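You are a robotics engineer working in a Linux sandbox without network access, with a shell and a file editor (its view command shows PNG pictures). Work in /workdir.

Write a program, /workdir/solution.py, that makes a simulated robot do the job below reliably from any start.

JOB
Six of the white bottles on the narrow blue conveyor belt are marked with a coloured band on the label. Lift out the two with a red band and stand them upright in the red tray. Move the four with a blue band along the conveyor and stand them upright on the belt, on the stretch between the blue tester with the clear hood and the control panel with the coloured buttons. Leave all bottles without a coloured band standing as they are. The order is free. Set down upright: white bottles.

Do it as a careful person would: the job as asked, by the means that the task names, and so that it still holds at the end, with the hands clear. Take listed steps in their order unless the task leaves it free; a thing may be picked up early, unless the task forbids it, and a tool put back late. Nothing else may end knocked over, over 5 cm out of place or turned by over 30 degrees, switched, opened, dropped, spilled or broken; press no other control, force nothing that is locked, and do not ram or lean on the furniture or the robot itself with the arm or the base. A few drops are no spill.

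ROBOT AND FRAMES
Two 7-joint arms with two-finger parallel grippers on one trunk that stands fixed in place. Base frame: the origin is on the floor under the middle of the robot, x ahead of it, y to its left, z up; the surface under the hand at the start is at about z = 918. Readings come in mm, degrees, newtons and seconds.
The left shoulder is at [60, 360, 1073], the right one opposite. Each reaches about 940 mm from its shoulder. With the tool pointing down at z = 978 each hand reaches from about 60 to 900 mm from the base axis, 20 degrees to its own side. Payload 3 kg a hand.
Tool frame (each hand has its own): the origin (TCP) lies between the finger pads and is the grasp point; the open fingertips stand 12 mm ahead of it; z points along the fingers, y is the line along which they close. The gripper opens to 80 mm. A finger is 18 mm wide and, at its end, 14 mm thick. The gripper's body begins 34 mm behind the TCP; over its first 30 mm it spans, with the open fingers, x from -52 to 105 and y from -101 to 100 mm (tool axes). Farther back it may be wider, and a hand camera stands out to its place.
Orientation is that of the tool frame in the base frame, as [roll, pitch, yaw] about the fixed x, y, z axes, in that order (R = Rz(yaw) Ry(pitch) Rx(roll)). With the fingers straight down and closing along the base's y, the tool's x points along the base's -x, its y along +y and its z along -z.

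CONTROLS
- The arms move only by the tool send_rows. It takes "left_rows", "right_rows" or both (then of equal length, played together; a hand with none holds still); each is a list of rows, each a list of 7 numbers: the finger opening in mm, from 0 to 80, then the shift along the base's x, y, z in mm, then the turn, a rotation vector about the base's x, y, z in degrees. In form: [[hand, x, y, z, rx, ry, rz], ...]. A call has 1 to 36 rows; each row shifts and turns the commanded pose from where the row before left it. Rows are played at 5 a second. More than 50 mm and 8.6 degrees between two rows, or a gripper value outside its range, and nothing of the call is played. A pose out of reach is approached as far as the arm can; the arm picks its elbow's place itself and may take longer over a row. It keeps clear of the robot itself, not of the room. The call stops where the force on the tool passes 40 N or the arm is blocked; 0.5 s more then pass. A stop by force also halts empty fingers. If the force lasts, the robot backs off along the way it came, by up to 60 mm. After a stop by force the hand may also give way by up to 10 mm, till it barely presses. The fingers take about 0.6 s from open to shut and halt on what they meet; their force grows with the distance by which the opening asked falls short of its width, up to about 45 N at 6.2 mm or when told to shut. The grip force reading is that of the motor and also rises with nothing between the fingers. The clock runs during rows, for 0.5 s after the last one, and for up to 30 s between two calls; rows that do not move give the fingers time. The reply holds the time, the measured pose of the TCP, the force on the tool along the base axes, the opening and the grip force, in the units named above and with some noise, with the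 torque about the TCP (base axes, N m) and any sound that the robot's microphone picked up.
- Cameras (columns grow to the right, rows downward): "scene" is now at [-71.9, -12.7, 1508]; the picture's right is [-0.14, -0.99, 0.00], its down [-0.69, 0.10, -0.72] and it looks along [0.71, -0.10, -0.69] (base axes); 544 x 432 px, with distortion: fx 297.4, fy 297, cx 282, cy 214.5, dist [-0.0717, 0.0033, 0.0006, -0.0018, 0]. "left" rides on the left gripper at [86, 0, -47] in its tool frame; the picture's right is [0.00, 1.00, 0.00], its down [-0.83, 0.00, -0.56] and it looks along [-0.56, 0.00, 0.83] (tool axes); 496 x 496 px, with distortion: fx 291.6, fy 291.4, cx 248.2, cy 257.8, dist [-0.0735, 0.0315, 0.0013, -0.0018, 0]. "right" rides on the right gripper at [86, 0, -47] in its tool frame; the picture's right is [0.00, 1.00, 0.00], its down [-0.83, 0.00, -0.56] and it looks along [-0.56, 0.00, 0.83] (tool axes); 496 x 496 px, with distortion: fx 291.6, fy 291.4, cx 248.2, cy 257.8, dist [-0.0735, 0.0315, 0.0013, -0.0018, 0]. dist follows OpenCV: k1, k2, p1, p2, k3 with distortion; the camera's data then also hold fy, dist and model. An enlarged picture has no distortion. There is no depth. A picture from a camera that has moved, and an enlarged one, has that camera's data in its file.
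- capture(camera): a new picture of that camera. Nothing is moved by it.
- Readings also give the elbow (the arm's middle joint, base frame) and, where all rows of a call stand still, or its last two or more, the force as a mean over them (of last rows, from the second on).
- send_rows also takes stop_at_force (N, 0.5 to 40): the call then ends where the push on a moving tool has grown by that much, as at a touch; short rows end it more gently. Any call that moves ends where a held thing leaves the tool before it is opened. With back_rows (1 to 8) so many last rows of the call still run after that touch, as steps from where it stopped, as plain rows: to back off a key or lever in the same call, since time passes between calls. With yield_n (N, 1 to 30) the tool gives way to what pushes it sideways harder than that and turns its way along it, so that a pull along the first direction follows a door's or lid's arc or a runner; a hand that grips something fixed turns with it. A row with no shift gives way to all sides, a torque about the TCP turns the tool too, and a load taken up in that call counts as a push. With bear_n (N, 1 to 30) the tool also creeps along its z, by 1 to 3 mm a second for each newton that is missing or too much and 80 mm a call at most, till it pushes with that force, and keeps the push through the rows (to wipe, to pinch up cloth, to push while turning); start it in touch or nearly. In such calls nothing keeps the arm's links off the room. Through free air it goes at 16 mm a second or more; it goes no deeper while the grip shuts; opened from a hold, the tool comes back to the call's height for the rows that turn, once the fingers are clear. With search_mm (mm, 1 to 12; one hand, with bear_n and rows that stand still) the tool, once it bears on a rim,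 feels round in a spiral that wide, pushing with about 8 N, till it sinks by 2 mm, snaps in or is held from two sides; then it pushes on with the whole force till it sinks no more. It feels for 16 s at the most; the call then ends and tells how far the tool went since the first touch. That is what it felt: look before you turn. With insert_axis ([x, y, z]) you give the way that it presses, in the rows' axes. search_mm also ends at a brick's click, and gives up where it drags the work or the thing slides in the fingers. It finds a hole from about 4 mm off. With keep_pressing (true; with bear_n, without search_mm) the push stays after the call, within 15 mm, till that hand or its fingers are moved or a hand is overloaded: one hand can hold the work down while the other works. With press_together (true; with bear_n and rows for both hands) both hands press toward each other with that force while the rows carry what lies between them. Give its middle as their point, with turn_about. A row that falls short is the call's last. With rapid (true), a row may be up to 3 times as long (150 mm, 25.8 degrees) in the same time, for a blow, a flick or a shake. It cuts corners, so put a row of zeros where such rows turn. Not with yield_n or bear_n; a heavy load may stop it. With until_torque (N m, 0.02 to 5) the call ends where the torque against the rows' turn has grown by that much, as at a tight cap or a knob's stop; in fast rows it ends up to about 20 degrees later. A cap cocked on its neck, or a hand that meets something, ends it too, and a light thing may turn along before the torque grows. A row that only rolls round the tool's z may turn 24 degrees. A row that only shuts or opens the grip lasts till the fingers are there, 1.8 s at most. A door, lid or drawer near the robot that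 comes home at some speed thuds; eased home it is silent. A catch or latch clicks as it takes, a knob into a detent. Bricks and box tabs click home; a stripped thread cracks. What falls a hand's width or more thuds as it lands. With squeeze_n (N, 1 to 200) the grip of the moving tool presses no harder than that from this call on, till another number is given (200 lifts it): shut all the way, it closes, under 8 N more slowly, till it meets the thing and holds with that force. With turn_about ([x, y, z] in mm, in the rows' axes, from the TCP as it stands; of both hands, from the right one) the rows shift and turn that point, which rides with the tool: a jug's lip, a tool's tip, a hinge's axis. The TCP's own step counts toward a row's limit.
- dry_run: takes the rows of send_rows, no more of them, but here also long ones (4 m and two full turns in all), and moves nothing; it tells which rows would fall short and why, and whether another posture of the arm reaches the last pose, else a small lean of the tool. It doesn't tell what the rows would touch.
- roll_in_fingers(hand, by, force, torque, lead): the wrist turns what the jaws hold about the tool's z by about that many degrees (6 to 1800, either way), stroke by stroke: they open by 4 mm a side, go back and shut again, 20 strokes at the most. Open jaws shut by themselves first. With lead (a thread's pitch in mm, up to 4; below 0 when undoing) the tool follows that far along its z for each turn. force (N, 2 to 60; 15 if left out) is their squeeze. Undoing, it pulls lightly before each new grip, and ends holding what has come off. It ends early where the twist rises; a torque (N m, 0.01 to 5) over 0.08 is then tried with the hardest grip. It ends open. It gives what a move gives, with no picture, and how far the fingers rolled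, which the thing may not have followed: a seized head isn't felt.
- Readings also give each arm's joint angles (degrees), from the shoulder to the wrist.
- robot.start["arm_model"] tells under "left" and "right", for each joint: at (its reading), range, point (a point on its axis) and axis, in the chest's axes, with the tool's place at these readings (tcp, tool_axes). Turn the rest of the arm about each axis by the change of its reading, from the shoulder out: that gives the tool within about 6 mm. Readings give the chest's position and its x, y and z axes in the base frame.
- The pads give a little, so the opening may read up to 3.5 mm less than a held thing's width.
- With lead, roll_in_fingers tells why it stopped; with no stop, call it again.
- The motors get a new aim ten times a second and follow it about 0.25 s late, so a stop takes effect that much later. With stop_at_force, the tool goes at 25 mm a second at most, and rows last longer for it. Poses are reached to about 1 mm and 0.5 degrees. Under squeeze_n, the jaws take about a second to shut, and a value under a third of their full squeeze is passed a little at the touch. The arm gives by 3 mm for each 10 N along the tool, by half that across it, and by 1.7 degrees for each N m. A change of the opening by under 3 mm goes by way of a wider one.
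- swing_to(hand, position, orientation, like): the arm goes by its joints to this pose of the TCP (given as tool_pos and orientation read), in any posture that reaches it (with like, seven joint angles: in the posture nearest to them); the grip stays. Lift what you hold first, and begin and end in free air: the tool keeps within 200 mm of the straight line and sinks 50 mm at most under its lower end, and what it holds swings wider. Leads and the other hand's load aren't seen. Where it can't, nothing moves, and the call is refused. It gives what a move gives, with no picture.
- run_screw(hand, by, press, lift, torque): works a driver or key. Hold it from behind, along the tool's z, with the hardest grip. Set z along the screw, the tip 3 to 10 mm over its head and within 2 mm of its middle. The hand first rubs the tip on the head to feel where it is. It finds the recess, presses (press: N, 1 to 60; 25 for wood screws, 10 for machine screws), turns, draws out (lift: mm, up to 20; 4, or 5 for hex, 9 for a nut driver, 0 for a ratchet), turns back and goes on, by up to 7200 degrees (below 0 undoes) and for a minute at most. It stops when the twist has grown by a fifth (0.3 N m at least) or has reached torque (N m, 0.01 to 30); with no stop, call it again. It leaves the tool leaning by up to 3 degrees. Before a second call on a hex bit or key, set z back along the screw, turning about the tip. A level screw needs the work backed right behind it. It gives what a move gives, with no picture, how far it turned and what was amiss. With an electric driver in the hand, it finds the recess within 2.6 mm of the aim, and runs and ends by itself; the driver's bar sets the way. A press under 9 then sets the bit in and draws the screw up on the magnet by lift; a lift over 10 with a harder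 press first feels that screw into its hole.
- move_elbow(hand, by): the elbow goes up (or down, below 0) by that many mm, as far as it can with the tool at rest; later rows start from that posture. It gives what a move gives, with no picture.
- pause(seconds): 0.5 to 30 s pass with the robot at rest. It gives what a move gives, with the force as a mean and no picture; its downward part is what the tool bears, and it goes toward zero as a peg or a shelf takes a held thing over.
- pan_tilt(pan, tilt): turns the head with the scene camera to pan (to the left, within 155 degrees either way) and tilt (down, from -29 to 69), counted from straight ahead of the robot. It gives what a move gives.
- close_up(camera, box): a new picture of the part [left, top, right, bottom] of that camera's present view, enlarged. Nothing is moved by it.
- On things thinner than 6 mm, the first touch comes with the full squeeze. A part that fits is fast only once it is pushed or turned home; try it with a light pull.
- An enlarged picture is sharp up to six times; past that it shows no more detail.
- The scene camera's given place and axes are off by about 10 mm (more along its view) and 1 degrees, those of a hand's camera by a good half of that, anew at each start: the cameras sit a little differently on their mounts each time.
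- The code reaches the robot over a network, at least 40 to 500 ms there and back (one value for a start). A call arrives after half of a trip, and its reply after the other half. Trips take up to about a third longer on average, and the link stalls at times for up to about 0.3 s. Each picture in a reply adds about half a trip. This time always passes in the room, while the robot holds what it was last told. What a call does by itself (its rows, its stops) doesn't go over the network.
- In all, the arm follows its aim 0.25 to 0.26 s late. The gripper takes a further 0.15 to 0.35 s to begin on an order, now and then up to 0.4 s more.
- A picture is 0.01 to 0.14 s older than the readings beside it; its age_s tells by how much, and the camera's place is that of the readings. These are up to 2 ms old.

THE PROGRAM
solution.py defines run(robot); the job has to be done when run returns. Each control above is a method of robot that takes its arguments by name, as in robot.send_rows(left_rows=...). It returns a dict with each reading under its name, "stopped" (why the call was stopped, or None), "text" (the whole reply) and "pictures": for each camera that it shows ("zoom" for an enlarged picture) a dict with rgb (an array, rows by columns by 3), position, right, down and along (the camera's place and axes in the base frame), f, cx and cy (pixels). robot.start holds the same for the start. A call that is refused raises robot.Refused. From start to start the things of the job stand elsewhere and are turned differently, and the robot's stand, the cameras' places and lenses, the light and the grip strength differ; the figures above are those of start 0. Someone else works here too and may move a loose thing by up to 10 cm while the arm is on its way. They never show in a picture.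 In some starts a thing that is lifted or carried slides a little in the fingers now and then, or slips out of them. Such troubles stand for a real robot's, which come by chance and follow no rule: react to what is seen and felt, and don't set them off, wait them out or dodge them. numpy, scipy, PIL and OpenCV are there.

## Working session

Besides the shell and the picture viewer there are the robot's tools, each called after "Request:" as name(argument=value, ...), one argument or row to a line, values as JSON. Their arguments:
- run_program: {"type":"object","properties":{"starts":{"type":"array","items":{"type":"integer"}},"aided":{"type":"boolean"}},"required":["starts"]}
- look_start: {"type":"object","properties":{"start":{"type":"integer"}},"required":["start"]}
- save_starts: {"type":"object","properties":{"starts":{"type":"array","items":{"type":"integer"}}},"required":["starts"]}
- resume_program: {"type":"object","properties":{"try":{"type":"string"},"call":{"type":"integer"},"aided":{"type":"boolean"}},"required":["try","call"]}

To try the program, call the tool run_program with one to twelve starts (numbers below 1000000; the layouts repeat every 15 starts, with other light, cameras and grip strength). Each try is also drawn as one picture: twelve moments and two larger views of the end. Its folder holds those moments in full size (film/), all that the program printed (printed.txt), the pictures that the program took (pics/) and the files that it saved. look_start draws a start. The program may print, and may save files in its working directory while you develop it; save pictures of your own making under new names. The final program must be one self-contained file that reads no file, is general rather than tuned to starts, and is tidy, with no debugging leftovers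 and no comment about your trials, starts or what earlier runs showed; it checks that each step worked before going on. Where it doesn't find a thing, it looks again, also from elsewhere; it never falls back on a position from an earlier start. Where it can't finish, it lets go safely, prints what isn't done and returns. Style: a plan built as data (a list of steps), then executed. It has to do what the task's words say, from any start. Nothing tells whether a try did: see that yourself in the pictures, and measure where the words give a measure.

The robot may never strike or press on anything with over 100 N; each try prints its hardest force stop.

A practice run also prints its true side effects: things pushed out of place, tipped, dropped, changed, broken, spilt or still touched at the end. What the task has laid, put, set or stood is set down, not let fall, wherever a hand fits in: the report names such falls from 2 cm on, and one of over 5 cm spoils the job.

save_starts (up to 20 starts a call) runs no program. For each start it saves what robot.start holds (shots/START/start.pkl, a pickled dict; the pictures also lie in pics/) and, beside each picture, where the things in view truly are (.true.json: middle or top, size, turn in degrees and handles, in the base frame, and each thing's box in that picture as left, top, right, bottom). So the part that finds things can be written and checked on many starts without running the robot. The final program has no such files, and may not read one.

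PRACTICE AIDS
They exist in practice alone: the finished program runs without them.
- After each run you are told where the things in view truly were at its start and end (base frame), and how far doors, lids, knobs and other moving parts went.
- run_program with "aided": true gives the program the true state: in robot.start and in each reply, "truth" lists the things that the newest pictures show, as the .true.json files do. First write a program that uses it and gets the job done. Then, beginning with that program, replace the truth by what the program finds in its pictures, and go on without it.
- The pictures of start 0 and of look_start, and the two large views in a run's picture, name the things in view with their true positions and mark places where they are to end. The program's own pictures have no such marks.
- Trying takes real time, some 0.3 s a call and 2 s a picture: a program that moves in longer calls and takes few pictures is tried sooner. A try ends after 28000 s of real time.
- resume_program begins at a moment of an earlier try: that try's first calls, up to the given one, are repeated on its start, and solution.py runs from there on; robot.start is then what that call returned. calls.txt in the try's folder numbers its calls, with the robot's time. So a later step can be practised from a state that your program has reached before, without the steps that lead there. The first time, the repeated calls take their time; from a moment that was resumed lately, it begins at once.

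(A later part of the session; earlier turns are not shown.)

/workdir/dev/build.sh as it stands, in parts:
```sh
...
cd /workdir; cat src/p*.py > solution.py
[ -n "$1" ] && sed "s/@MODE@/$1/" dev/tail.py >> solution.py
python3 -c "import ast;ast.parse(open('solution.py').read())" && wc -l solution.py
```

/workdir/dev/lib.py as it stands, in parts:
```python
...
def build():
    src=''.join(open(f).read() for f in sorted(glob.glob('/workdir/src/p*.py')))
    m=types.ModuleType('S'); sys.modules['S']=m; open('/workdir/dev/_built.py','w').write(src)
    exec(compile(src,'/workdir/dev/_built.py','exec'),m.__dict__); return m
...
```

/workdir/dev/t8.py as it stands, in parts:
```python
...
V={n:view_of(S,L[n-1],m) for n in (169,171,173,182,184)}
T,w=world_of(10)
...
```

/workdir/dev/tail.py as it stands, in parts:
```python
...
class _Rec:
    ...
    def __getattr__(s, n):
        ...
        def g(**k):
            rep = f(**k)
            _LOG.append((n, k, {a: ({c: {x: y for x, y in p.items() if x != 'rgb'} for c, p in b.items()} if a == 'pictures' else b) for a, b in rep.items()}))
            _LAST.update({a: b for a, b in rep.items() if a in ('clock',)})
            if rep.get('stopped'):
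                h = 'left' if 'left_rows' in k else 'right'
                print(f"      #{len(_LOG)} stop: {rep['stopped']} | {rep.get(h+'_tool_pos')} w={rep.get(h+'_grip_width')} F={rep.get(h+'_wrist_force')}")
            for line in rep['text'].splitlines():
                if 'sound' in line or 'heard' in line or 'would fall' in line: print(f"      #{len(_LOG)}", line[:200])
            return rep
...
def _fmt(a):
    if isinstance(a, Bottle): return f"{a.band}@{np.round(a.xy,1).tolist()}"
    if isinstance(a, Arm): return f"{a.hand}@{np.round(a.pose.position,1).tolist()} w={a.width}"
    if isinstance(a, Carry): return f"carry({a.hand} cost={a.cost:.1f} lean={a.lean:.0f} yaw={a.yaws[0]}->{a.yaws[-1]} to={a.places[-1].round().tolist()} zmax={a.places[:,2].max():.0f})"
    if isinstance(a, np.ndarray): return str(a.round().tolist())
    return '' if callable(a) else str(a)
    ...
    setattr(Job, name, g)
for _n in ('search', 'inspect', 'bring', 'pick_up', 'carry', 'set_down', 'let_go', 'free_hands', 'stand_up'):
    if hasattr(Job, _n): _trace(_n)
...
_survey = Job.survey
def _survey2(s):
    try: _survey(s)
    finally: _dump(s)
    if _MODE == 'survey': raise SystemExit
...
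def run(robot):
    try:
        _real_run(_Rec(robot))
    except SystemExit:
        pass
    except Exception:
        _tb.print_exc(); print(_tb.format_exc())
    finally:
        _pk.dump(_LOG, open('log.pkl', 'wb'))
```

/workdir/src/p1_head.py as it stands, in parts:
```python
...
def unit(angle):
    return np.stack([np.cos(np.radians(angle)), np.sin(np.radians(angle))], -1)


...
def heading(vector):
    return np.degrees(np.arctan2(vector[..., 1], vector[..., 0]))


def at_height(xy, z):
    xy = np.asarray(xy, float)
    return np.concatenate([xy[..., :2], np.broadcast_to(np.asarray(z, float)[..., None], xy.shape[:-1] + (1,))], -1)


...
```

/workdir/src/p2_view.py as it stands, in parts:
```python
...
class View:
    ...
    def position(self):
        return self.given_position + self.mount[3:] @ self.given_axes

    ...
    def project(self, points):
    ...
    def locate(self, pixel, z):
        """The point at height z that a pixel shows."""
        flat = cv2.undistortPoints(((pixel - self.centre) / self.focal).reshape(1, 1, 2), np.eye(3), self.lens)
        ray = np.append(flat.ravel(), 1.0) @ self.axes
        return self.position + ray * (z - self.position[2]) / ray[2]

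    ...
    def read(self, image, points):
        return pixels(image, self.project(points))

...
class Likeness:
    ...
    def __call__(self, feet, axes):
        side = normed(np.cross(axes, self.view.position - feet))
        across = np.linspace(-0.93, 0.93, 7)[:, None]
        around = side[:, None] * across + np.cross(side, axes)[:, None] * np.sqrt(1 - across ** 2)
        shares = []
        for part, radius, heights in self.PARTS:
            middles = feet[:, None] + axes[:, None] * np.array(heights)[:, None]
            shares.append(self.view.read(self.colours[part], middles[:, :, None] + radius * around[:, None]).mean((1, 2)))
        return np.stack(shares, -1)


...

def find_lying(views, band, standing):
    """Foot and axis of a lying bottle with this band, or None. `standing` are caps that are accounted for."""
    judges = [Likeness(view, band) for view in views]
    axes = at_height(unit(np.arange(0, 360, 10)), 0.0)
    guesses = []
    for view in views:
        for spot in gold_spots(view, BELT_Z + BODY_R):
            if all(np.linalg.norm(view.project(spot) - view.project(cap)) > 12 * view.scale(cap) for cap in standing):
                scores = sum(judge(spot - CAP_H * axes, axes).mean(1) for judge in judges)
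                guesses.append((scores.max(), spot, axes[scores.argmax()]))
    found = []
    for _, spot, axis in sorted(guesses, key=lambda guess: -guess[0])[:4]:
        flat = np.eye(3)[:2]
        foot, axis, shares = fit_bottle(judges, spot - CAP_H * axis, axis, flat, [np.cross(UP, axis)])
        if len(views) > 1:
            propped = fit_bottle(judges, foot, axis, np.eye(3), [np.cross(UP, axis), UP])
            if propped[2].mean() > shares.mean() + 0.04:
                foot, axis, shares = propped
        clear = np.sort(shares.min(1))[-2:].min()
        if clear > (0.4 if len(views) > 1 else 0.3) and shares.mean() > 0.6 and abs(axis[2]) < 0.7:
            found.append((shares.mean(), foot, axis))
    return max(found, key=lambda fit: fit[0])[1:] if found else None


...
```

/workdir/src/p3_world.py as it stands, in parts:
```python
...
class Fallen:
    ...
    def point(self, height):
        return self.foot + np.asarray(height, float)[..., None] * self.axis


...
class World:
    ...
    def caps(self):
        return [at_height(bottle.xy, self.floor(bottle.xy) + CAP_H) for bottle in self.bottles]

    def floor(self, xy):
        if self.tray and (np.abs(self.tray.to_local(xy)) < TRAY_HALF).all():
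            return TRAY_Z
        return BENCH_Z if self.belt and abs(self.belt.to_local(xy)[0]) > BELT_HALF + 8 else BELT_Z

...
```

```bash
    beyond = (length > WRIST_REACH) | (twist < -102) | (twist > 190) | (INWARD[hand] * poses.position[..., 1] > 330)
    return ramp(length, WRIST_REACH - 25, WRIST_REACH) + 1e4 * beyond


class Room:
    """Tells how tight poses of the hand are among the mapped obstacles."""

    def __init__(self, world, skip=None):
        self.rasters = [(world.heights(gap, gap, skip), cost) for gap, cost in MARGINS]

    def cost(self, poses, body):
        """`body` are points in the tool's frame."""
        offsets = body.astype(np.float32) @ np.swapaxes(poses.turn.as_matrix(), -1, -2).astype(np.float32)
        points = poses.position[..., None, :].astype(np.float32) + offsets
        x, y = (np.clip(points[..., k] - np.float32(AREA_MIN[k] - 0.5), 0, AREA_SIZE[k] - 1).astype(np.int32) for k in (0, 1))
        flat = x * AREA_SIZE[1] + y
        return sum(cost * (raster.take(flat) > points[..., 2]).any(-1) for raster, cost in self.rasters)

    def way_cost(self, hand, way, body):
        poses = between(way)
        costs = np.minimum(self.cost(poses, body), 300) + np.minimum(reach_cost(hand, poses), 30) + 0.1
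        return costs.sum()


def resample(points, spacing):
    run = np.r_[0, np.cumsum(np.linalg.norm(np.diff(points, axis=0), axis=1) + 1e-9)]
    even = np.linspace(0, run[-1], int(run[-1] / spacing) + 2)
    return np.stack([np.interp(even, run, column) for column in points.T], -1)


def between(way, spacing=12.0, lever=130.0):
    """Closely spaced poses along a list of poses. A turn counts as the way of a point at `lever`."""
    per_degree = np.radians(lever)
    points = resample(np.array([[*p.position, p.yaw * per_degree, p.lean * per_degree] for p in way]), spacing)
    return Pose(points[:, :3], points[:, 3] / per_degree, points[:, 4] / per_degree)


def low_route(world, bottle, start, goal):
    """Places of the grip on a way that keeps a bottle just above the bench and wide of other things."""
    step = 5
    places = area_grid(step)
    rise = np.maximum(cells(world.heights(BODY_R + 4, skip=bottle), places) - BELT_Z, 0)
    gap = world.clearance(places, BELT_Z, bottle) - BODY_R
    toll = 1 + 0.25 * rise + 4.0 * (gap < 8) + 2.0 * (gap < 18) + 1.0 * (gap < 38)
    toll += 4.0 * (1 - ramp(world.clearance(places, BELT_Z + SHOULDER_H - 8, bottle), 40, 125))
    number = np.arange(toll.size).reshape(toll.shape)
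    inner = number[2:-2, 2:-2].ravel()
    moves = ((1, 0), (0, 1), (1, 1), (1, -1), (2, 1), (2, -1), (1, 2), (1, -2))
    ends = [inner + dx * toll.shape[1] + dy for dx, dy in moves]
    costs = [np.hypot(*move) * (toll.flat[inner] + toll.flat[end]) for move, end in zip(moves, ends)]
    graph = sparse.csr_matrix((np.concatenate(costs), (np.tile(inner, len(moves)), np.concatenate(ends))), (toll.size,) * 2)
    _, before = dijkstra(graph, directed=False, indices=cells(number, goal, step), return_predecessors=True)
    nodes = [cells(number, start, step)]
    while before[nodes[-1]] >= 0:
        nodes.append(before[nodes[-1]])
    way = resample(np.vstack([start, places.reshape(-1, 2)[nodes[1:-1]], goal]), 2.0)
    way[1:-1] = ndimage.gaussian_filter1d(way, 4, axis=0, mode="nearest")[1:-1]
    way = resample(way, 8.0)
    tops = np.maximum(cells(world.heights(BODY_R + 2, skip=bottle), way), BELT_Z)
    tops = ndimage.gaussian_filter1d(ndimage.maximum_filter1d(tops, 13, mode="nearest"), 1.5, mode="nearest")
    return at_height(way, tops + CLEARANCE + GRIP_H)


def plan_carry(world, room, hand, lean, places, first_yaw=None, picking=True):
    """The best yaw of the hand at each place of a route. None where the hand can't follow it."""
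    def end_cost(xy):
        grips = Pose(at_height(xy, world.floor(xy) + GRIP_H), YAWS, lean)
        return 3 * (room.cost(grips, hand_points(AJAR)) + reach_cost(hand, grips.raised(HOVER))) + np.abs(YAWS) / 200

    total = end_cost(places[0]) if picking else np.zeros(len(YAWS))
    if first_yaw is not None:
        total = total + 1e4 * (np.abs(YAWS - first_yaw) > 3.8)
    last = end_cost(places[-1])
    if total.min() >= 1e4 or last.min() >= 1e4:
        return None
    options = []
    for place in places:
        shifted = np.stack([np.r_[np.inf, total[:-1]] + 0.08, total, np.r_[total[1:], np.inf] + 0.08])
        options.append(shifted.argmin(0) - 1)
        poses = Pose(place, YAWS, lean)
        total = shifted.min(0) + 0.3 * room.cost(poses, hand_points(2 * CAP_R)) + 0.1 * reach_cost(hand, poses)
    total = total + last
    if total.min() >= 1e3:
        return None
    choice = [total.argmin()]
    for option in options[::-1]:
        choice.append(choice[-1] + option[choice[-1]])
    return Carry(total.min() + (lean / 9) ** 2, hand, lean, np.vstack([places[0], places]), YAWS[choice[::-1]])


def poses_of(carry):
    yaws = ndimage.gaussian_filter1d(carry.yaws, 1.0, mode="nearest")
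    yaws[[0, -1]] = carry.yaws[[0, -1]]
    return [Pose(place, yaw, carry.lean) for place, yaw in zip(carry.places, yaws)]


def best_carry(world, bottle, goal, ruled_out):
    places, room = low_route(world, bottle, bottle.xy, goal), Room(world, bottle)
    carries = [plan_carry(world, room, hand, lean, places)
               for hand in SHOULDERS for lean in LEANS if (hand, lean) not in ruled_out]
    return min(filter(None, carries), key=lambda carry: carry.cost, default=None)


def free_way(world, hand, start, goal, opening):
    """Poses for the empty hand: straight if there is room, else drawn up and back on the way."""
    room = Room(world)

    def aside(pose, z, back):
        position = pose.position.copy()
        position[2] = max(position[2], z)
        if world.belt and back is not None:
            position[:2] -= unit(world.belt.angle) * max(world.belt.to_local(position)[0] + back, 0)
        return pose._replace(position=position)

    ways = [[aside(start, z, back), aside(goal, z, back), goal] for z in (1050, 1095, 1135) for back in (None, 40, 130)]
    return min(ways, key=lambda way: room.way_cost(hand, [start, *way], hand_points(opening)))


def viewpoint(world, hand, aim, swing, span):
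    """A pose from which the hand's camera sees a place; `swing` turns it off the arm's own heading."""
    room = Room(world)
    for more, turned in ((0, swing), (50, swing), (50, swing / 2), (120, swing / 2), (0, 90 * INWARD[hand]), (220, 0), (350, 0)):
        for lean in (0, 10, 20, -15):
            pose = Pose(at_height(aim, BELT_Z + 70), heading(aim - SHOULDERS[hand][:2]) + turned, lean)
            sight = pose._replace(lean=lean + CAMERA_SLANT - 4).turn.apply(UP)
            pose.position[:] -= (span + more) * sight + pose.turn.apply(CAMERA)
            pose.position[2] = np.clip(pose.position[2], 1095, 1260)
            tight = room.cost(pose, hand_points(WIDE)) + reach_cost(hand, pose)
            if tight < 0.9 and distance(pose.position, SHOULDERS[hand]) > 260 and pose.position[0] > 220:
                return pose
    raise Trouble("no place to look from")


def spare_place(world, bottle, near, hands, room_wanted, reach):
    """A clear place on the bench, close to `near` and within `reach` of the shoulders of these hands."""
    places = area_grid(10).reshape(-1, 2)
    across, gap = world.belt.to_local(places)[:, 0], world.clearance(places, BELT_Z, bottle)
    barred = (across > -95) | (across < -420) | (np.abs(places[:, 1]) > 330) | (gap < BODY_R + 12)
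    barred |= (np.abs(world.tray.to_local(places)) < TRAY_HALF).all(1)
    price = distance(places, near) + 1e5 * barred + 8 * np.maximum(room_wanted - gap, 0)
    for hand in hands:
        span = distance(places, SHOULDERS[hand])
        price += 10 * np.maximum(np.maximum(span - reach, 350 - span), 0)
    return places[price.argmin()]


def lying_grips(world, fallen):
    """The grips that there is room for on a lying bottle, the best first."""
    room, grips = Room(world, fallen), []
    holds = [(height, lean, back) for height in (48, 30, 60, RAISING_H) for lean in (0, -15, 15, -28) for back in (0, 180)]
    for hand in SHOULDERS:
        for height, lean, back in [(RAISING_H, RAISING_LEAN, 0), *holds]:
            position = fallen.point(height) + 2 * UP
            pose = Pose(position, wrist_yaw(hand, position, heading(fallen.axis) + back), lean)
            width, raises = 2 * (CAP_R if height > SHOULDER_H else BODY_R), lean == RAISING_LEAN
            cost = room.cost(pose, hand_points(width + 14)) + 3 * reach_cost(hand, pose.raised(60))
            cost += distance(position, SHOULDERS[hand]) / 300 + (0 if raises else 8 + abs(lean) / 15 + abs(height - 48) / 30)
            if cost < 1e3:
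                grips.append(Grip(cost, hand, pose, width, raises))
    return sorted(grips, key=lambda grip: grip.cost)


def righting_way(world, fallen, grip):
    """From a grip on a lying bottle to a clear place, where it ends upright or, at least, handier to grip."""
    room, hand, start = Room(world, fallen), grip.hand, grip.pose
    spot = spare_place(world, fallen, start.position, [hand], 150, 540)
    underside = fallen.point(np.arange(0, TOP_H + 1, 12))[:, None] + box_points((-14, -14, -13), (14, 14, 0), 14)
    body = np.vstack([hand_points(grip.width), start.turn.inv().apply(underside.reshape(-1, 3) - start.position)])
    pitch = np.degrees(np.arcsin(fallen.axis[2])) * np.cos(np.radians(start.yaw - heading(fallen.axis)))
    ways = []
    for lift in (CLEARANCE, 50, 115):
        for twist in (0, 45, -45, 90):
            direction = heading(spot - SHOULDERS[hand][:2]) + INWARD[hand] * twist
            yaw = wrist_yaw(hand, at_height(spot, 0.0), start.yaw + direction - heading(fallen.axis))
            lifted = start.raised(lift)
            arrived = lifted._replace(position=at_height(spot, lifted.position[2]))
            laid = Pose(at_height(spot, BENCH_Z + BODY_R + 2 + CLEARANCE), yaw, start.lean - pitch)
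            way = [lifted, arrived, laid._replace(position=arrived.position), laid]
            if grip.raises:
                way[-1:] = [Pose(at_height(spot, BENCH_Z + CLEARANCE + RAISING_H * up + BODY_R * flat), yaw, laid.lean + angle)
                            for angle in range(15, 91, 15) for flat, up in [unit(angle)]]
            ways.append((room.way_cost(hand, way, body) + lift / 10, way))
    cost, way = min(ways, key=lambda pair: pair[0])
    return way if cost < 300 else None


E
cat > src/p5_arm.py <<'E'
# ---------------------------------------------------------------- the arms

PARKED_JOINTS = [-34, -42, 0, 135, 0, 87, -34]


class Arm:
    def __init__(self, robot, hand):
        self.robot, self.hand = robot, hand
        self.mount = np.zeros(6)
        self.opening = WIDE
        self.load, self.load_width = None, 0.0
        self.parked = False
        self.note(robot.start)

    def note(self, reply):
        position = np.array(reply[self.hand + "_tool_pos"], float)
        self.turn = Rotation.from_euler("xyz", reply[self.hand + "_orientation"], degrees=True)
        axes = self.turn.as_matrix()
        self.pose = Pose(position, wrist_yaw(self.hand, position, heading(axes[:, 1]) - 90), -np.degrees(np.arcsin(axes[2, 0])))
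        self.width = reply[self.hand + "_grip_width"]
        self.askew = abs(reply[self.hand + "_joint angles"][2])

    def rows(self, poses):
        """Rows from the present pose through these poses."""
        shifts = np.diff(np.vstack([self.pose.position, poses.position]), axis=0)
        turns = Rotation.concatenate([self.turn, poses.turn])
        twists = (turns[1:] * turns[:-1].inv()).as_rotvec(degrees=True)
        return [[self.opening, *shift.tolist(), *twist.tolist()] for shift, twist in zip(shifts, twists)]

    def send(self, rows, **options):
        """Plays rows. Gives the reason if they were stopped."""
        for first in range(0, len(rows), 36):
            reply = self.robot.send_rows(**{self.hand + "_rows": rows[first:first + 36]}, **options)
            self.note(reply)
            if reply["stopped"]:
                return reply["stopped"]
        return None

    def glide(self, way, speed, **options):
        """Goes through poses with a gentle start and end. Gives the reason if it was stopped."""
        self.parked = False
        fine = between([self.pose, *way], 0.5, max(130, 1.6 * speed))
        last = len(fine.yaw) - 1
        count = int(np.ceil(last * 0.5 / (0.2 * speed))) + (2 if speed > 30 else 0)
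        pace = np.minimum(np.minimum(np.arange(count), np.arange(count)[::-1]) + 1, 3 if speed > 30 else 1)
        stops = np.rint(np.cumsum(pace) / pace.sum() * last).astype(int)
        return self.send(self.rows(Pose(*(values[stops] for values in fine))), **options)

    def move(self, way, speed, within=8.0, **options):
        """Like glide, but it has to get there."""
        stopped = self.glide(way, speed, **options)
        if stopped:
            raise Trouble(f"{self.hand} arm {stopped}")
        if np.linalg.norm(self.pose.position - way[-1].position) > within:
            raise Trouble(f"{self.hand} arm fell short")

    def straighten(self, pose):
        """Over many moves the elbow wanders sideways; this brings it back. For the parked arm only."""
        self.note(self.robot.swing_to(hand=self.hand, position=pose.position.tolist(), like=PARKED_JOINTS,
                                      orientation=pose.turn.as_euler("xyz", degrees=True).tolist()))

    def fingers(self, opening):
        self.opening = opening
        self.send([[opening, 0, 0, 0, 0, 0, 0]] * 3)

    def grasp(self, load, width):
        self.load, self.load_width = load, width
        self.fingers(0.0)
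        if not self.holds():
            raise Trouble("the fingers missed the bottle")

    def holds(self):
        return self.load is not None and 2 * CAP_R - 9 < self.width < self.load_width + 4

    def can_follow(self, way):
        poses = between([self.pose, *way], 1.0)
        some = np.linspace(0, len(poses.yaw) - 1, 25).astype(int)[1:]
        rows = self.rows(Pose(*(values[some] for values in poses)))
        return "would fall short" not in self.robot.dry_run(**{self.hand + "_rows": rows})["text"]

    def in_base(self, points):
        return self.pose.position + self.turn.apply(points)

    def pads(self):
        return self.in_base([PAD_MIDDLE * [1, side, 1] + [0, side * self.width / 2, 0] for side in (-1, 1)])

    def look(self):
        hiding = [self.in_base(box_points(np.array(low) + [-2, 0, 0], np.array(high) + [2, 0, 0], 99))
                  for low, high in finger_boxes(self.width - 3)]
        view = View(self.robot.capture(camera=self.hand)["pictures"][self.hand], self.mount, hiding)
        if not self.load:
            find_caps(view)
        return view

    def see_load(self):
        """Foot and axis of the bottle that hangs in the fingers, or None if the picture is unclear."""
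        ahead = at_height(unit(self.pose.yaw), 0.0)
        judge = Likeness(self.look(), self.load.band)
        starts = [normed(UP + tilt * ahead) for tilt in (0, -0.2, 0.2)]
        fits = [fit_bottle([judge], self.pose.position - GRIP_H * axis, axis, [UP, ahead], [ahead]) for axis in starts]
        foot, axis, shares = max(fits, key=lambda fit: fit[2].mean())
        return (foot, axis) if shares.min() > 0.45 else None


E
cat > src/p6_job.py <<'E'
# ---------------------------------------------------------------- the job

Step = namedtuple("Step", "action subject")
TRIES = 3


class Job:
    def __init__(self, robot):
        self.robot = robot
        self.arms = {hand: Arm(robot, hand) for hand in SHOULDERS}
        self.world = World()
        self.scene_mount = np.zeros(6)
        self.scene_view = None
        self.surveyed = False
        self.confirmed = set()
        self.setbacks = Counter()
        self.last_place = None

    # ---- getting about

    def travel(self, arm, goal, opening):
        for other in self.arms.values():
            if other is not arm or arm.askew > 35:
                self.park(other)
        way = free_way(self.world, arm.hand, arm.pose, goal, max(opening, arm.opening))
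        arm.opening = opening
        arm.move(way, 170)

    def park(self, arm):
        if not arm.parked:
            goal = Pose(np.array([330, -540 * INWARD[arm.hand], 1220.0]), 0.0, 0.0)
            arm.move(free_way(self.world, arm.hand, arm.pose, goal, arm.opening), 200, within=40)
            if arm.askew > 10:
                arm.straighten(goal)
            arm.parked = True

    def park_both(self):
        for arm in sorted(self.arms.values(), key=lambda arm: arm.pose.position[2]):
            self.park(arm)

    # ---- looking

    def from_head(self, around=None, half=0.0):
        """A picture of the scene camera: all of it, or enlarged around a place."""
        hiding = [arm.in_base(box_points(*box, 999)) for arm in self.arms.values()
                  for box in HAND_BOXES + finger_boxes(arm.width) + [((-90, -90, -300), (90, 90, -110))]]
        hiding += [arm.pose.position + box_points((-22, -22, -GRIP_H - 12), (22, 22, 10), 999)
                   for arm in self.arms.values() if arm.load]
        if around is None:
            self.scene_view = View(self.robot.capture(camera="scene")["pictures"]["scene"], self.scene_mount, hiding)
            return self.scene_view
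        whole, middle = self.scene_view, at_height(around, BELT_Z + 45)
        size = np.minimum(2 * half * whole.scale(middle) / whole.size[0], 1) * whole.size
        corner = np.clip(whole.project(middle) - size / 2, 0, whole.size - size)
        box = [int(v) for v in (*corner, *(corner + size))]
        view = View(self.robot.close_up(camera="scene", box=box)["pictures"]["zoom"], self.scene_mount, hiding)
        find_caps(view)
        return view

    def from_hand(self, aim, swing, span, arm=None):
        arm = arm or min(self.arms.values(), key=lambda arm: distance(aim, SHOULDERS[arm.hand]) + 60 * arm.parked)
        self.travel(arm, viewpoint(self.world, arm.hand, aim[:2], swing, span), WIDE)
        return arm.look()

    def look_at(self, aim, swing=0.0, span=230.0):
        view = self.from_hand(aim, swing, span)
        self.world.absorb(view)
        return view

    def overview(self):
        """With the arms aside, the head finds the belt and, roughly, the bottles on it."""
        self.park_both()
        for pan, tilt in ((0, 44), (0, 32), (-15, 40), (15, 40)):
            self.robot.pan_tilt(pan=pan, tilt=tilt)
            rough = World()
            if rough.find_belt([self.from_head()]):
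                views = [self.from_head(rough.belt.to_base([-50, y]), 270) for y in (330, -80)]
                for view in views:
                    rough.absorb(view, slack=6)
                if rough.marked():
                    return rough, views
        raise Trouble("found no belt with banded bottles")

    def calibrate(self, arm, aim):
        """Pictures of a place from several sides, from which the hand's camera is corrected."""
        views = []
        for swing, span in ((-40, 220), (0, 290), (40, 220), (0, 190), (20, 330), (-20, 260)):
            views.append(self.from_hand(aim, swing, span, arm))
            if len(views) == 1:
                pads = arm.pads()
            if len(views) >= 4 and calibrate_hand(views, pads):
                return views
        raise Trouble(f"could not calibrate the {arm.hand} camera")

    def survey(self, _):
        """Calibrates the cameras and maps the bench."""
        rough, head_views = self.overview()
        world = self.world = World()
        world.belt, views = rough.belt, []
        for hand, arm in self.arms.items():
            nearest = sorted(rough.marked(), key=lambda b: distance(b.xy, SHOULDERS[hand]))[:4]
            views += self.calibrate(arm, np.mean([b.xy for b in nearest], axis=0))
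        world.find_belt(views)
        for view in views:
            world.absorb(view)
        known = [cap for cap, bottle in zip(world.caps(), world.bottles) if bottle.error < 4]
        if not calibrate_scene(head_views, np.array(known)):
            raise Trouble("could not calibrate the scene camera")
        for view in head_views:
            world.absorb(view, slack=6)
        self.find_stretch(views[-4:])
        self.find_tray()
        self.surveyed = True

    def find_stretch(self, views):
        """Finds the tester, then the control panel to the right of it."""
        world = self.world
        aims = [0, -200, 200, -400]
        while not world.find_tester(views):
            if not aims:
                raise Trouble("found no tester")
            views = [self.look_at(world.belt.to_base([40, aims.pop(0)]), span=320)]
        for count, (y, swing) in enumerate(((-290, 0), (-420, -35), (-550, -35), (-350, -60))):
            views = [*views, self.look_at(world.belt.to_base([-50, world.tester_y + y]), swing, 300)]
            if count and world.find_panel([views[-1], views[-2], self.scene_view]):
                tester, panel = world.belt.to_base([[0, world.tester_y], [0, world.panel_y]])
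                world.find_belt(views)
                world.tester_y, world.panel_y = world.belt.to_local([tester, panel])[:, 1]
                return
        raise Trouble("found no control panel")

    def find_tray(self):
        if self.world.find_tray([self.from_head()]):
            return
        self.park_both()
        if self.world.find_tray([self.from_head()]):
            return
        for y in (-250, 50, 300):
            if self.world.find_tray([self.look_at(np.array([480.0, y]), span=380)]):
                return
        raise Trouble("found no red tray")

    def find_fallen(self, band, around):
        """Looks at a place from two sides and enters a bottle that lies there."""
        views = []
        for swing in (-35, 35, 0):
            views.append(self.from_hand(around, swing, 190))
            lying = len(views) > 1 and find_lying(views, band, self.world.caps())
            if lying:
                self.world.fallen.append(Fallen(band, *lying))
                return self.world.fallen[-1]
        return None

    def search(self, band):
        """Looks for a missing bottle, standing or lying: where the last trouble was, then all over the bench."""
        world = self.world
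        sweep = [(0, 330), (0, 100), (0, -130), (0, -360), (-230, -300), (-230, -50), (-230, 220), (-420, 150), (-420, -150)]
        aims = [(world.belt.to_base(place), 25 - 50 * (self.setbacks[Step("search", band)] % 2), 290) for place in sweep]
        if self.last_place is not None:
            aims = [(self.last_place, 0, 240), (self.last_place, 40, 320), *aims]
        for aim, swing, span in aims:
            view = self.from_hand(aim, swing, span)
            hint = find_lying([view], band, world.caps() + [fallen.point(CAP_H) for fallen in world.fallen])
            if not (hint and self.find_fallen(band, hint[0] + 48 * hint[1])):
                world.absorb(view)
            if not world.lacks(band):
                return
        raise Trouble(f"a bottle with a {band} band is missing")

    def inspect(self, band):
        """Sees for itself that the bottles with this band stand where they belong."""
        world = self.world
        since = world.looks
        if band == "red":
            self.find_tray()
        self.last_place = np.mean([b.xy for b in world.marked(band)], axis=0)
        for swing in (0, 35, -35):
            self.look_at(self.last_place, swing, 250)
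            if sum(b.seen > since and world.is_home(b) for b in world.marked(band)) >= WANTED[band]:
                self.confirmed.add(band)
                return
        world.bottles = [b for b in world.bottles if b.band != band or b.seen > since or not world.is_home(b)]
        raise Trouble(f"the bottles with a {band} band are not all in place")

    # ---- moving a standing bottle

    def free_home(self, bottle):
        others = [b.xy for b in self.world.bottles if b is not bottle]
        others += [point[:2] for fallen in self.world.fallen for point in fallen.point([10, 48, 86])]
        for gap in (56, 46):
            for home in self.world.homes(bottle.band):
                if not others or distance(others, home).min() > gap:
                    return home
        raise Trouble("no free place to set the bottle")

    def choose_carry(self, bottle, ruled_out):
        """Straight to its home if one hand can do that with ease, else to where the other hand takes over."""
        world = self.world
        home = self.free_home(bottle)
        direct = best_carry(world, bottle, home, ruled_out)
        if direct is None or direct.cost > EASY:
            relay = spare_place(world, bottle, (bottle.xy + home) / 2, SHOULDERS, 110, 720)
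            first = best_carry(world, bottle, relay, ruled_out) if distance(relay, bottle.xy) > 40 else None
            if first and (direct is None or first.cost + EASY < direct.cost):
                return first, lambda: spare_place(world, bottle, relay, SHOULDERS, 110, 720)
        if direct is None:
            raise Trouble("no way to move the bottle")
        return direct, lambda: self.free_home(bottle)

    def grip_pose(self, xy, yaw, lean):
        return Pose(at_height(xy, self.world.floor(xy) + GRIP_H), yaw, lean)

    def approach(self, bottle):
        """Brings a hand over a bottle and sees from there that it is the right one, in the right place."""
        world, band, ruled_out = self.world, bottle.band, set()
        for _ in range(8):
            carry, find_goal = self.choose_carry(bottle, ruled_out)
            arm, planned_at = self.arms[carry.hand], bottle.xy
            self.travel(arm, self.grip_pose(bottle.xy, carry.yaws[0], carry.lean).raised(HOVER), AJAR)
            route = carry.places[:, :2]
            world.absorb(self.from_head(route.mean(0), max(np.ptp(route, axis=0).max() / 2 + 90, 270)), slack=6)
            world.absorb(arm.look())
            if bottle not in world.bottles or bottle.seen != world.looks or bottle.band != band:
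                world.forget(bottle)
                raise Trouble("the bottle is not where it was seen")
            if distance(bottle.xy, planned_at) > 6:
                continue
            places = low_route(world, bottle, bottle.xy, find_goal())
            checked = plan_carry(world, Room(world, bottle), arm.hand, carry.lean, places, carry.yaws[0])
            if checked is None:
                continue
            grip, rest = (self.grip_pose(places[k], checked.yaws[k], carry.lean) for k in (0, -1))
            if arm.can_follow([grip, *poses_of(checked), rest, rest.raised(HOVER)]):
                return arm, grip, find_goal
            ruled_out.add((carry.hand, carry.lean))
        raise Trouble("found no grip on the bottle")

    def pick_up(self, arm, bottle, grip, width):
        self.confirmed.clear()
        arm.move([grip.raised(min(26, arm.pose.position[2] - grip.position[2]))], 60)
        arm.move([grip], 25, stop_at_force=5)
        if np.linalg.norm(arm.pose.position - grip.position) > 1.3:
            arm.move([grip], 20, stop_at_force=5)
        arm.grasp(bottle, width)

    def haul(self, arm, way, speed):
        """Moves a held bottle and checks that it is still held."""
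        try:
            arm.move(way, speed)
        finally:
            self.last_place = arm.pose.position[:2]
        if not arm.holds():
            raise Trouble("the bottle slipped out")

    def carry(self, arm, find_goal):
        """Takes the held bottle to its goal. On the way and over the goal, looks whether anything has moved."""
        world, bottle = self.world, arm.load
        yaw, lean = arm.pose.yaw, arm.pose.lean
        for stage in range(8):
            goal = find_goal()
            if stage and distance(goal, arm.pose.position) < (14 if bottle.band == "red" else 4):
                return
            places = low_route(world, bottle, arm.pose.position[:2], goal)
            carry = plan_carry(world, Room(world, bottle), arm.hand, lean, places, yaw, picking=False)
            if carry is None:
                raise Trouble("the way is blocked")
            way = poses_of(carry)
            count = len(way) - 20 if len(way) > 32 else len(way)
            if way[0].position[2] > arm.pose.position[2] + 3:
                self.haul(arm, way[:1], 50)
            self.haul(arm, way[:count], 110)
            bottle.xy, yaw = arm.pose.position[:2], carry.yaws[count - 1]
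            world.find_tray([self.from_head()])
            arm.see_load()
        raise Trouble("the goal keeps moving")

    def lower(self, arm, rest_z):
        """Lowers the held bottle till the surface takes it."""
        rest = arm.pose.raised(rest_z - arm.pose.position[2])
        if arm.pose.position[2] > rest_z + CLEARANCE + 8:
            self.haul(arm, [rest.raised(CLEARANCE)], 40)
        touched = arm.glide([rest.raised(-7)], 10, stop_at_force=3)
        if not arm.holds():
            raise Trouble("the bottle slipped out")
        if not touched:
            raise Trouble("the bottle met no surface")

    def let_go(self, arm):
        arm.fingers(arm.load_width + AJAR - 2 * CAP_R)
        arm.load = None
        arm.move([arm.pose.raised(max(BELT_Z + GRIP_H + HOVER - arm.pose.position[2], 10))], 60, within=20)

    def set_down(self, arm):
        """Stands the held bottle where it hangs, lets go and sees that it stays."""
        bottle = arm.load
        self.lower(arm, self.world.floor(arm.pose.position) + GRIP_H)
        bottle.xy, bottle.error = arm.pose.position[:2], 10.0
        self.let_go(arm)
        self.world.absorb(arm.look())
        if bottle.seen != self.world.looks:
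            self.world.forget(bottle)
            raise Trouble("the bottle does not stand where it was set")

    def bring(self, bottle):
        """Moves a bottle to its home, if need be by way of a place where the hands change."""
        for _ in range(4):
            if bottle not in self.world.bottles or self.world.is_home(bottle):
                return
            self.last_place = bottle.xy
            arm, grip, find_goal = self.approach(bottle)
            self.pick_up(arm, bottle, grip, 2 * CAP_R)
            self.carry(arm, find_goal)
            self.set_down(arm)
        raise Trouble("the bottle does not get home")

    # ---- standing up a bottle that fell

    def approach_fallen(self, fallen):
        """Brings a hand over a lying bottle and sees from there that it has not rolled away."""
        world = self.world
        for grip in lying_grips(world, fallen)[:10]:
            arm, way = self.arms[grip.hand], righting_way(world, fallen, grip)
            hover = grip.pose.raised(75)
            if way and arm.can_follow([hover, grip.pose, *way]):
                self.travel(arm, hover, grip.width + 14)
                foot, axis, shares = fit_bottle([Likeness(arm.look(), fallen.band)], fallen.foot, fallen.axis,
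                                                np.eye(3)[:2], [np.cross(UP, fallen.axis)])
                if shares.mean() < 0.5 or distance(foot + 48 * axis, fallen.point(48)) > 5:
                    world.forget(fallen)
                    raise Trouble("the bottle does not lie where it was seen")
                return arm, grip, way
        raise Trouble("no room to grip the lying bottle")

    def stand_up(self, fallen):
        """Swings a lying bottle upright on a clear place; if there is no room for that grip, first lays it there."""
        world = self.world
        self.last_place = fallen.point(48)[:2]
        arm, grip, way = self.approach_fallen(fallen)
        self.pick_up(arm, fallen, grip.pose, grip.width)
        self.haul(arm, way[:1], 50)
        self.haul(arm, way[1:], 90)
        self.lower(arm, way[-1].position[2] - CLEARANCE)
        self.let_go(arm)
        world.forget(fallen)

    # ---- the plan

    def free_hands(self):
        """After trouble: what a hand still holds is set down, and the hands are drawn up."""
        world = self.world
        for arm in self.arms.values():
            load = arm.load
            if arm.holds() and isinstance(load, Bottle):
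                try:
                    if arm.pose.position[2] > TRAY_Z + GRIP_H + 3:
                        place = spare_place(world, load, arm.pose.position, [arm.hand], 70, 720)
                        self.carry(arm, lambda: place)
                    self.set_down(arm)
                except Trouble as trouble:
                    print(f"setting down: {trouble}")
            if arm.holds():
                arm.glide([arm.pose.raised(BENCH_Z + 15 - arm.pose.position[2])], 15, stop_at_force=3)
            if arm.load:
                world.forget(load)
                self.let_go(arm)
            elif arm.pose.position[2] < BELT_Z + GRIP_H + HOVER - 8:
                arm.glide([arm.pose.raised(BELT_Z + GRIP_H + HOVER - arm.pose.position[2])], 50)

    def make_plan(self):
        """The steps that can be planned from the present map. A step that failed goes last, then is left out."""
        world = self.world
        if self.surveyed:
            waiting = sorted((b for b in world.marked() if not world.is_home(b)), key=lambda b: world.belt.to_local(b.xy).sum())
            stages = [[Step("search", band) for band in WANTED if world.lacks(band)],
                      [*(Step("stand_up", fallen) for fallen in world.fallen), *(Step("bring", bottle) for bottle in waiting)],
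                      [Step("inspect", band) for band in WANTED if band not in self.confirmed and self.all_home(band)]]
        else:
            stages = [[Step("survey", None)]]
        plans = [sorted((s for s in steps if self.setbacks[s] < TRIES), key=lambda s: self.setbacks[s]) for steps in stages]
        return next(filter(None, plans), [])

    def all_home(self, band):
        return sum(map(self.world.is_home, self.world.marked(band))) >= WANTED[band]

    def execute(self, plan):
        """Runs steps till one fails or changes what can be planned."""
        for step in plan:
            try:
                getattr(self, step.action)(step.subject)
            except (Trouble, self.robot.Refused) as trouble:
                print(f"{step.action}: {trouble}")
                self.setbacks[step] += 1
                self.free_hands()
                return
            if step.action == "stand_up":
                return

    def work(self):
        for _ in range(40):
            plan = self.make_plan()
            if not plan:
                return
            self.execute(plan)


def run(robot):
    job = Job(robot)
    try:
        job.work()
        job.park_both()
    except (Trouble, robot.Refused) as trouble:
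        print(f"had to stop: {trouble}")
    for band, wanted in WANTED.items():
        if band not in job.confirmed:
            placed = sum(map(job.world.is_home, job.world.marked(band))) if job.surveyed else 0
            print(f"not done: {placed} of {wanted} bottles with a {band} band were set in place, and that is not confirmed")
E
python3 - <<'E'
p='/workdir/src/p3_world.py'; s=open(p).read()
s=s.replace('''    def lacks(self, band):''','''    def forget(self, bottle):
        self.bottles = [b for b in self.bottles if b is not bottle]
        self.fallen = [b for b in self.fallen if b is not bottle]

    def lacks(self, band):''')
s=s.replace("                    self.bottles.remove(bottle)\n","                    self.forget(bottle)\n")
open(p,'w').write(s)
E
cat > dev/t8.py <<'E'
import sys,time; sys.path.insert(0,'dev')
from lib import *; S=build(); from t5 import world_of
L=load_run('runs/008_start10'); m=np.array([0.46, -0.35, 0.11, 0.31, 0.83, 12.5])
V={n:view_of(S,L[n-1],m) for n in (169,171,173,182,184)}
T,w=world_of(10)
w.bottles=[b for b in w.bottles if b.band=='plain']
for ks in ([169],[173],[182],[184],[169,173],[182,184],[169,173,182,184]):
  for band in('blue','red'):
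    t=time.time(); r=S.find_lying([V[k] for k in ks],band,w.caps())
    print(ks,band,None if r is None else (r[0]+46*r[1],r[0]+89*r[1],S.heading(r[1]).round(1),[S.Likeness(V[k],band)(r[0][None],r[1][None])[0] for k in ks]),'%.1fs'%(time.time()-t))
r=S.find_lying([V[169],V[173]],'blue',w.caps()); f=S.Fallen('blue',*r); w.fallen=[f]
t=time.time(); G=S.lying_grips(w,f); print(time.time()-t)
for g in G[:6]:
    t=time.time(); way=S.righting_way(w,f,g); print(g,'\n   ',way and way[-1],way and way[0].position,time.time()-t)
E
python3 dev/t8.py
```

```text
[169] blue (array([748.53, 164.62, 937.5 ]), array([714.61, 138.19, 937.5 ]), np.float64(-142.1), [array([0.99, 0.69, 0.77, 0.64], dtype=float32)]) 0.1s
[169] red None 0.1s
[173] blue (array([748.47, 164.04, 937.5 ]), array([714.1, 138.2, 937.5]), np.float64(-143.1), [array([0.97, 0.57, 0.74, 0.67], dtype=float32)]) 0.1s
[173] red None 0.1s
[182] blue (array([750.79, 164.92, 937.5 ]), array([717.11, 138.19, 937.5 ]), np.float64(-141.6), [array([0.99, 0.66, 0.57, 0.46], dtype=float32)]) 0.1s
[182] red None 0.1s
[184] blue None 0.1s
[184] red None 0.1s
[169, 173] blue (array([748.09, 164.53, 937.5 ]), array([714.1 , 138.19, 937.5 ]), np.float64(-142.2), [array([0.99, 0.7 , 0.76, 0.63], dtype=float32), array([0.98, 0.56, 0.73, 0.67], dtype=float32)]) 0.6s
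[169, 173] red None 0.8s
[182, 184] blue (array([750.62, 164.71, 931.35]), array([716.6 , 138.7 , 927.45]), np.float64(-142.6), [array([0.99, 0.66, 0.57, 0.51], dtype=float32), array([0.99, 0.74, 0.79, 0.66], dtype=float32)]) 0.3s
[182, 184] red None 0.3s
[169, 173, 182, 184] blue (array([749.26, 164.31, 937.5 ]), array([715.1, 138.2, 937.5]), np.float64(-142.6), [array([0.98, 0.68, 0.77, 0.65], dtype=float32), array([0.97, 0.57, 0.7 , 0.66], dtype=float32), array([0.98, 0.62, 0.54, 0.41], dtype=float32), array([0.98, 0.67, 0.72, 0.6 ], dtype=float32)]) 1.3s
[169, 173, 182, 184] red None 1.5s
0.032834768295288086
Grip(cost=np.float64(2.2967921985199298), hand='left', pose=Pose(position=array([711.73, 136.36, 939.5 ]), yaw=np.float64(-142.229424701695), lean=-40.0), width=28.0, raises=True) 
    None None 0.06803345680236816
Grip(cost=np.float64(2.730742451604986), hand='right', pose=Pose(position=array([711.73, 136.36, 939.5 ]), yaw=np.float64(217.770575298305), lean=-40.0), width=28.0, raises=True) 
    None None 0.06220221519470215
Grip(cost=np.float64(11.757025604666437), hand='left', pose=Pose(position=array([737.03, 155.96, 939.5 ]), yaw=np.float64(-142.22942470169505), lean=-15), width=35.0, raises=False) 
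    Pose(position=array([560. , 160. , 951.5]), yaw=np.float64(-111.80140948635184), lean=np.float64(-15.0)) [737.03 155.96 953.5 ] 0.048238277435302734
Grip(cost=np.float64(11.757025604666437), hand='left', pose=Pose(position=array([737.03, 155.96, 939.5 ]), yaw=np.float64(37.77057529830497), lean=15), width=35.0, raises=False) 
    Pose(position=array([560. , 160. , 951.5]), yaw=np.float64(68.19859051364818), lean=np.float64(15.0)) [737.03 155.96 953.5 ] 0.04777264595031738
Grip(cost=np.float64(11.763458865186596), hand='left', pose=Pose(position=array([711.73, 136.36, 939.5 ]), yaw=np.float64(-142.229424701695), lean=0), width=28.0, raises=False) 
    Pose(position=array([560. , 160. , 951.5]), yaw=np.float64(-111.80140948635179), lean=np.float64(0.0)) [711.73 136.36 953.5 ] 0.04524683952331543
Grip(cost=np.float64(11.763458865186596), hand='left', pose=Pose(position=array([711.73, 136.36, 939.5 ]), yaw=np.float64(37.770575298304976), lean=0), width=28.0, raises=False) 
    Pose(position=array([560. , 160. , 951.5]), yaw=np.float64(68.19859051364818), lean=np.float64(0.0)) [711.73 136.36 953.5 ] 0.048029422760009766
```

```bash
cd /workdir; cat > dev/ed.py <<'E'
def edit(p,*pairs):
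    s=open('/workdir/'+p).read()
    for a,b in pairs:
        assert s.count(a)==1,(p,a,s.count(a))
        s=s.replace(a,b)
    open('/workdir/'+p,'w').write(s)
E
python3 - <<'E'
import sys; sys.path.insert(0,'/workdir/dev')
from ed import edit
edit('src/p4_paths.py',("fallen.point(np.arange(0, TOP_H + 1, 12))","fallen.point(np.arange(14, TOP_H - 10, 14))"))
edit('src/p2_view.py',
('''        across = np.linspace(-0.93, 0.93, 7)[:, None]
        around = side[:, None] * across + np.cross(side, axes)[:, None] * np.sqrt(1 - across ** 2)
''','''        across = np.r_[np.linspace(-0.9, 0.9, 7), -1.15, 1.15][:, None]         # the last two lie outside the outline
        around = side[:, None] * across + np.cross(side, axes)[:, None] * np.sqrt(np.maximum(1 - across ** 2, 0))
'''),
('''            shares.append(self.view.read(self.colours[part], middles[:, :, None] + radius * around[:, None]).mean((1, 2)))
''','''            seen = self.view.read(self.colours[part], middles[:, :, None] + radius * around[:, None]).mean(1)
            shares.append(seen[:, :7].mean(1) - (0.3 * seen[:, 7:].mean(1) if part in ("glass", "cap") else 0))
'''),
('''def find_lying(views, band, standing):
    """Foot and axis of a lying bottle with this band, or None. `standing` are caps that are accounted for."""''',
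'''def find_lying(views, band, known, floor):
    """Foot and axis of a lying bottle with this band, or None. `known` are caps that are accounted for."""'''),
("for cap in standing):","for cap in known):\n                spot = view.locate(view.project(spot), floor(spot) + BODY_R)"),
("            if propped[2].mean() > shares.mean() + 0.04:","            if propped[2].mean() > shares.mean() + 0.04 and propped[0][2] + max(propped[1][2], 0) * CAP_H > foot[2] + 6:"),
)
edit('src/p6_job.py',
("find_lying(views, band, self.world.caps())","find_lying(views, band, self.world.caps(), self.world.floor)"),
("find_lying([view], band, world.caps() + [fallen.point(CAP_H) for fallen in world.fallen])","find_lying([view], band, world.caps(), world.floor)"),
)
edit('src/p3_world.py',
("        return [at_height(bottle.xy, self.floor(bottle.xy) + CAP_H) for bottle in self.bottles]\n",
 "        standing = [at_height(bottle.xy, self.floor(bottle.xy) + CAP_H) for bottle in self.bottles]\n        return standing + [fallen.point(CAP_H) for fallen in self.fallen]\n"))
edit('dev/tail.py',
("    if isinstance(a, np.ndarray):","    if isinstance(a, Fallen): return f\"fallen {a.band} mid={a.point(46).round(1).tolist()} head={heading(a.axis):.0f} up={a.axis[2]:.2f}\"\n    if isinstance(a, Pose): return f\"pose({a.position.round(1).tolist()} yaw={a.yaw:.0f} lean={a.lean:.0f})\"\n    if isinstance(a, np.ndarray):"),
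("for _n in ('search', 'inspect', 'bring', 'pick_up', 'carry', 'set_down', 'let_go', 'free_hands', 'stand_up'):","for _n in ('search', 'inspect', 'bring', 'pick_up', 'let_go', 'free_hands', 'stand_up', 'find_fallen'):"),
("def _survey2(s):\n    try: _survey(s)","""_see = Arm.see_load
def _see2(s):
    r = _see(s)
    if r is None: print(f"      #{len(_LOG)} load unclear")
    else:
        ahead = at_height(unit(s.pose.yaw), 0.0); d = s.pose.position - r[0]
        print(f"      #{len(_LOG)} load grip_h={d @ r[1]:.1f} off={(d - (d @ r[1]) * r[1]) @ ahead:.1f} tilt={np.degrees(np.arcsin(r[1] @ ahead)):.1f} w={s.width}")
    return r
Arm.see_load = _see2
def _survey2(s, _):
    try: _survey(s, _)"""),
("if rep.get('stopped'):","if rep.get('stopped') and k.get('stop_at_force') != 3:"),
("        _pk.dump(_LOG, open('log.pkl', 'wb'))","        _pk.dump(_LOG, open('log.pkl', 'wb')); _pk.dump({k: v for k, v in robot.start.items() if k != 'pictures'}, open('start.pkl', 'wb'))\n        print('\\n' * 1 + '.' * 3000 + '\\nEND', len(_LOG))"),
)
edit('dev/t8.py',("find_lying([V[k] for k in ks],band,w.caps())","find_lying([V[k] for k in ks],band,w.caps(),w.floor)"),("'blue',w.caps());","'blue',w.caps(),w.floor);"))
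E
python3 dev/t8.py | grep -v "red None" | cut -c1-250; dev/build.sh full
```

```text
[169] blue (array([748.96, 164.95, 935.5 ]), array([714.73, 138.92, 935.5 ]), np.float64(-142.7), [array([1.  , 0.72, 0.8 , 0.68], dtype=float32)]) 0.2s
[173] blue (array([749.06, 164.39, 935.5 ]), array([714.37, 138.99, 935.5 ]), np.float64(-143.8), [array([0.97, 0.58, 0.78, 0.69], dtype=float32)]) 0.1s
[182] blue (array([750.54, 164.54, 935.5 ]), array([716.79, 137.89, 935.5 ]), np.float64(-141.7), [array([1.  , 0.69, 0.58, 0.47], dtype=float32)]) 0.1s
[184] blue None 0.1s
[169, 173] blue (array([748.74, 164.83, 935.5 ]), array([714.37, 138.98, 935.5 ]), np.float64(-143.1), [array([1.  , 0.72, 0.8 , 0.67], dtype=float32), array([0.98, 0.57, 0.77, 0.69], dtype=float32)]) 0.9s
[182, 184] blue (array([749.4, 164.9, 935.5]), array([714.78, 139.41, 935.5 ]), np.float64(-143.6), [array([0.99, 0.68, 0.59, 0.45], dtype=float32), array([0.99, 0.69, 0.74, 0.65], dtype=float32)]) 0.3s
[169, 173, 182, 184] blue (array([749.13, 164.73, 935.5 ]), array([714.73, 138.92, 935.5 ]), np.float64(-143.1), [array([0.99, 0.72, 0.8 , 0.68], dtype=float32), array([0.98, 0.58, 0.76, 0.69], dtype=float32), array([0.99, 0.66, 0.58, 0.44], dtype=fl
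0.03900718688964844
Grip(cost=np.float64(2.2966651580980213), hand='left', pose=Pose(position=array([711.98, 137.18, 937.5 ]), yaw=np.float64(-143.06126632934826), lean=-40.0), width=28.0, raises=True) 
    Pose(position=array([ 560.,  160., 1024.]), yaw=np.float64(-111.80140948635184), lean=np.float64(50.0)) [711.98 137.18 951.5 ] 0.08250641822814941
Grip(cost=np.float64(2.7330514173752194), hand='right', pose=Pose(position=array([711.98, 137.18, 937.5 ]), yaw=np.float64(216.93873367065177), lean=-40.0), width=28.0, raises=True) 
    Pose(position=array([ 440.,   20., 1024.]), yaw=np.float64(135.0), lean=np.float64(50.0)) [711.98 137.18 951.5 ] 0.07958078384399414
Grip(cost=np.float64(11.758260850894654), hand='left', pose=Pose(position=array([737.55, 156.41, 937.5 ]), yaw=np.float64(-143.0612663293482), lean=-15), width=35.0, raises=False) 
    Pose(position=array([560. , 160. , 951.5]), yaw=np.float64(-111.80140948635179), lean=np.float64(-15.0)) [737.55 156.41 951.5 ] 0.06188464164733887
Grip(cost=np.float64(11.758260850894654), hand='left', pose=Pose(position=array([737.55, 156.41, 937.5 ]), yaw=np.float64(36.93873367065177), lean=15), width=35.0, raises=False) 
    Pose(position=array([560. , 160. , 951.5]), yaw=np.float64(68.19859051364818), lean=np.float64(15.0)) [737.55 156.41 951.5 ] 0.06100940704345703
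Grip(cost=np.float64(11.763331824764688), hand='left', pose=Pose(position=array([711.98, 137.18, 937.5 ]), yaw=np.float64(-143.06126632934826), lean=0), width=28.0, raises=False) 
    Pose(position=array([560. , 160. , 951.5]), yaw=np.float64(-111.80140948635184), lean=np.float64(0.0)) [711.98 137.18 951.5 ] 0.05815839767456055
Grip(cost=np.float64(11.763331824764688), hand='left', pose=Pose(position=array([711.98, 137.18, 937.5 ]), yaw=np.float64(36.93873367065177), lean=0), width=28.0, raises=False) 
    Pose(position=array([560. , 160. , 951.5]), yaw=np.float64(68.19859051364818), lean=np.float64(0.0)) [711.98 137.18 951.5 ] 0.06695365905761719
1527 solution.py
```

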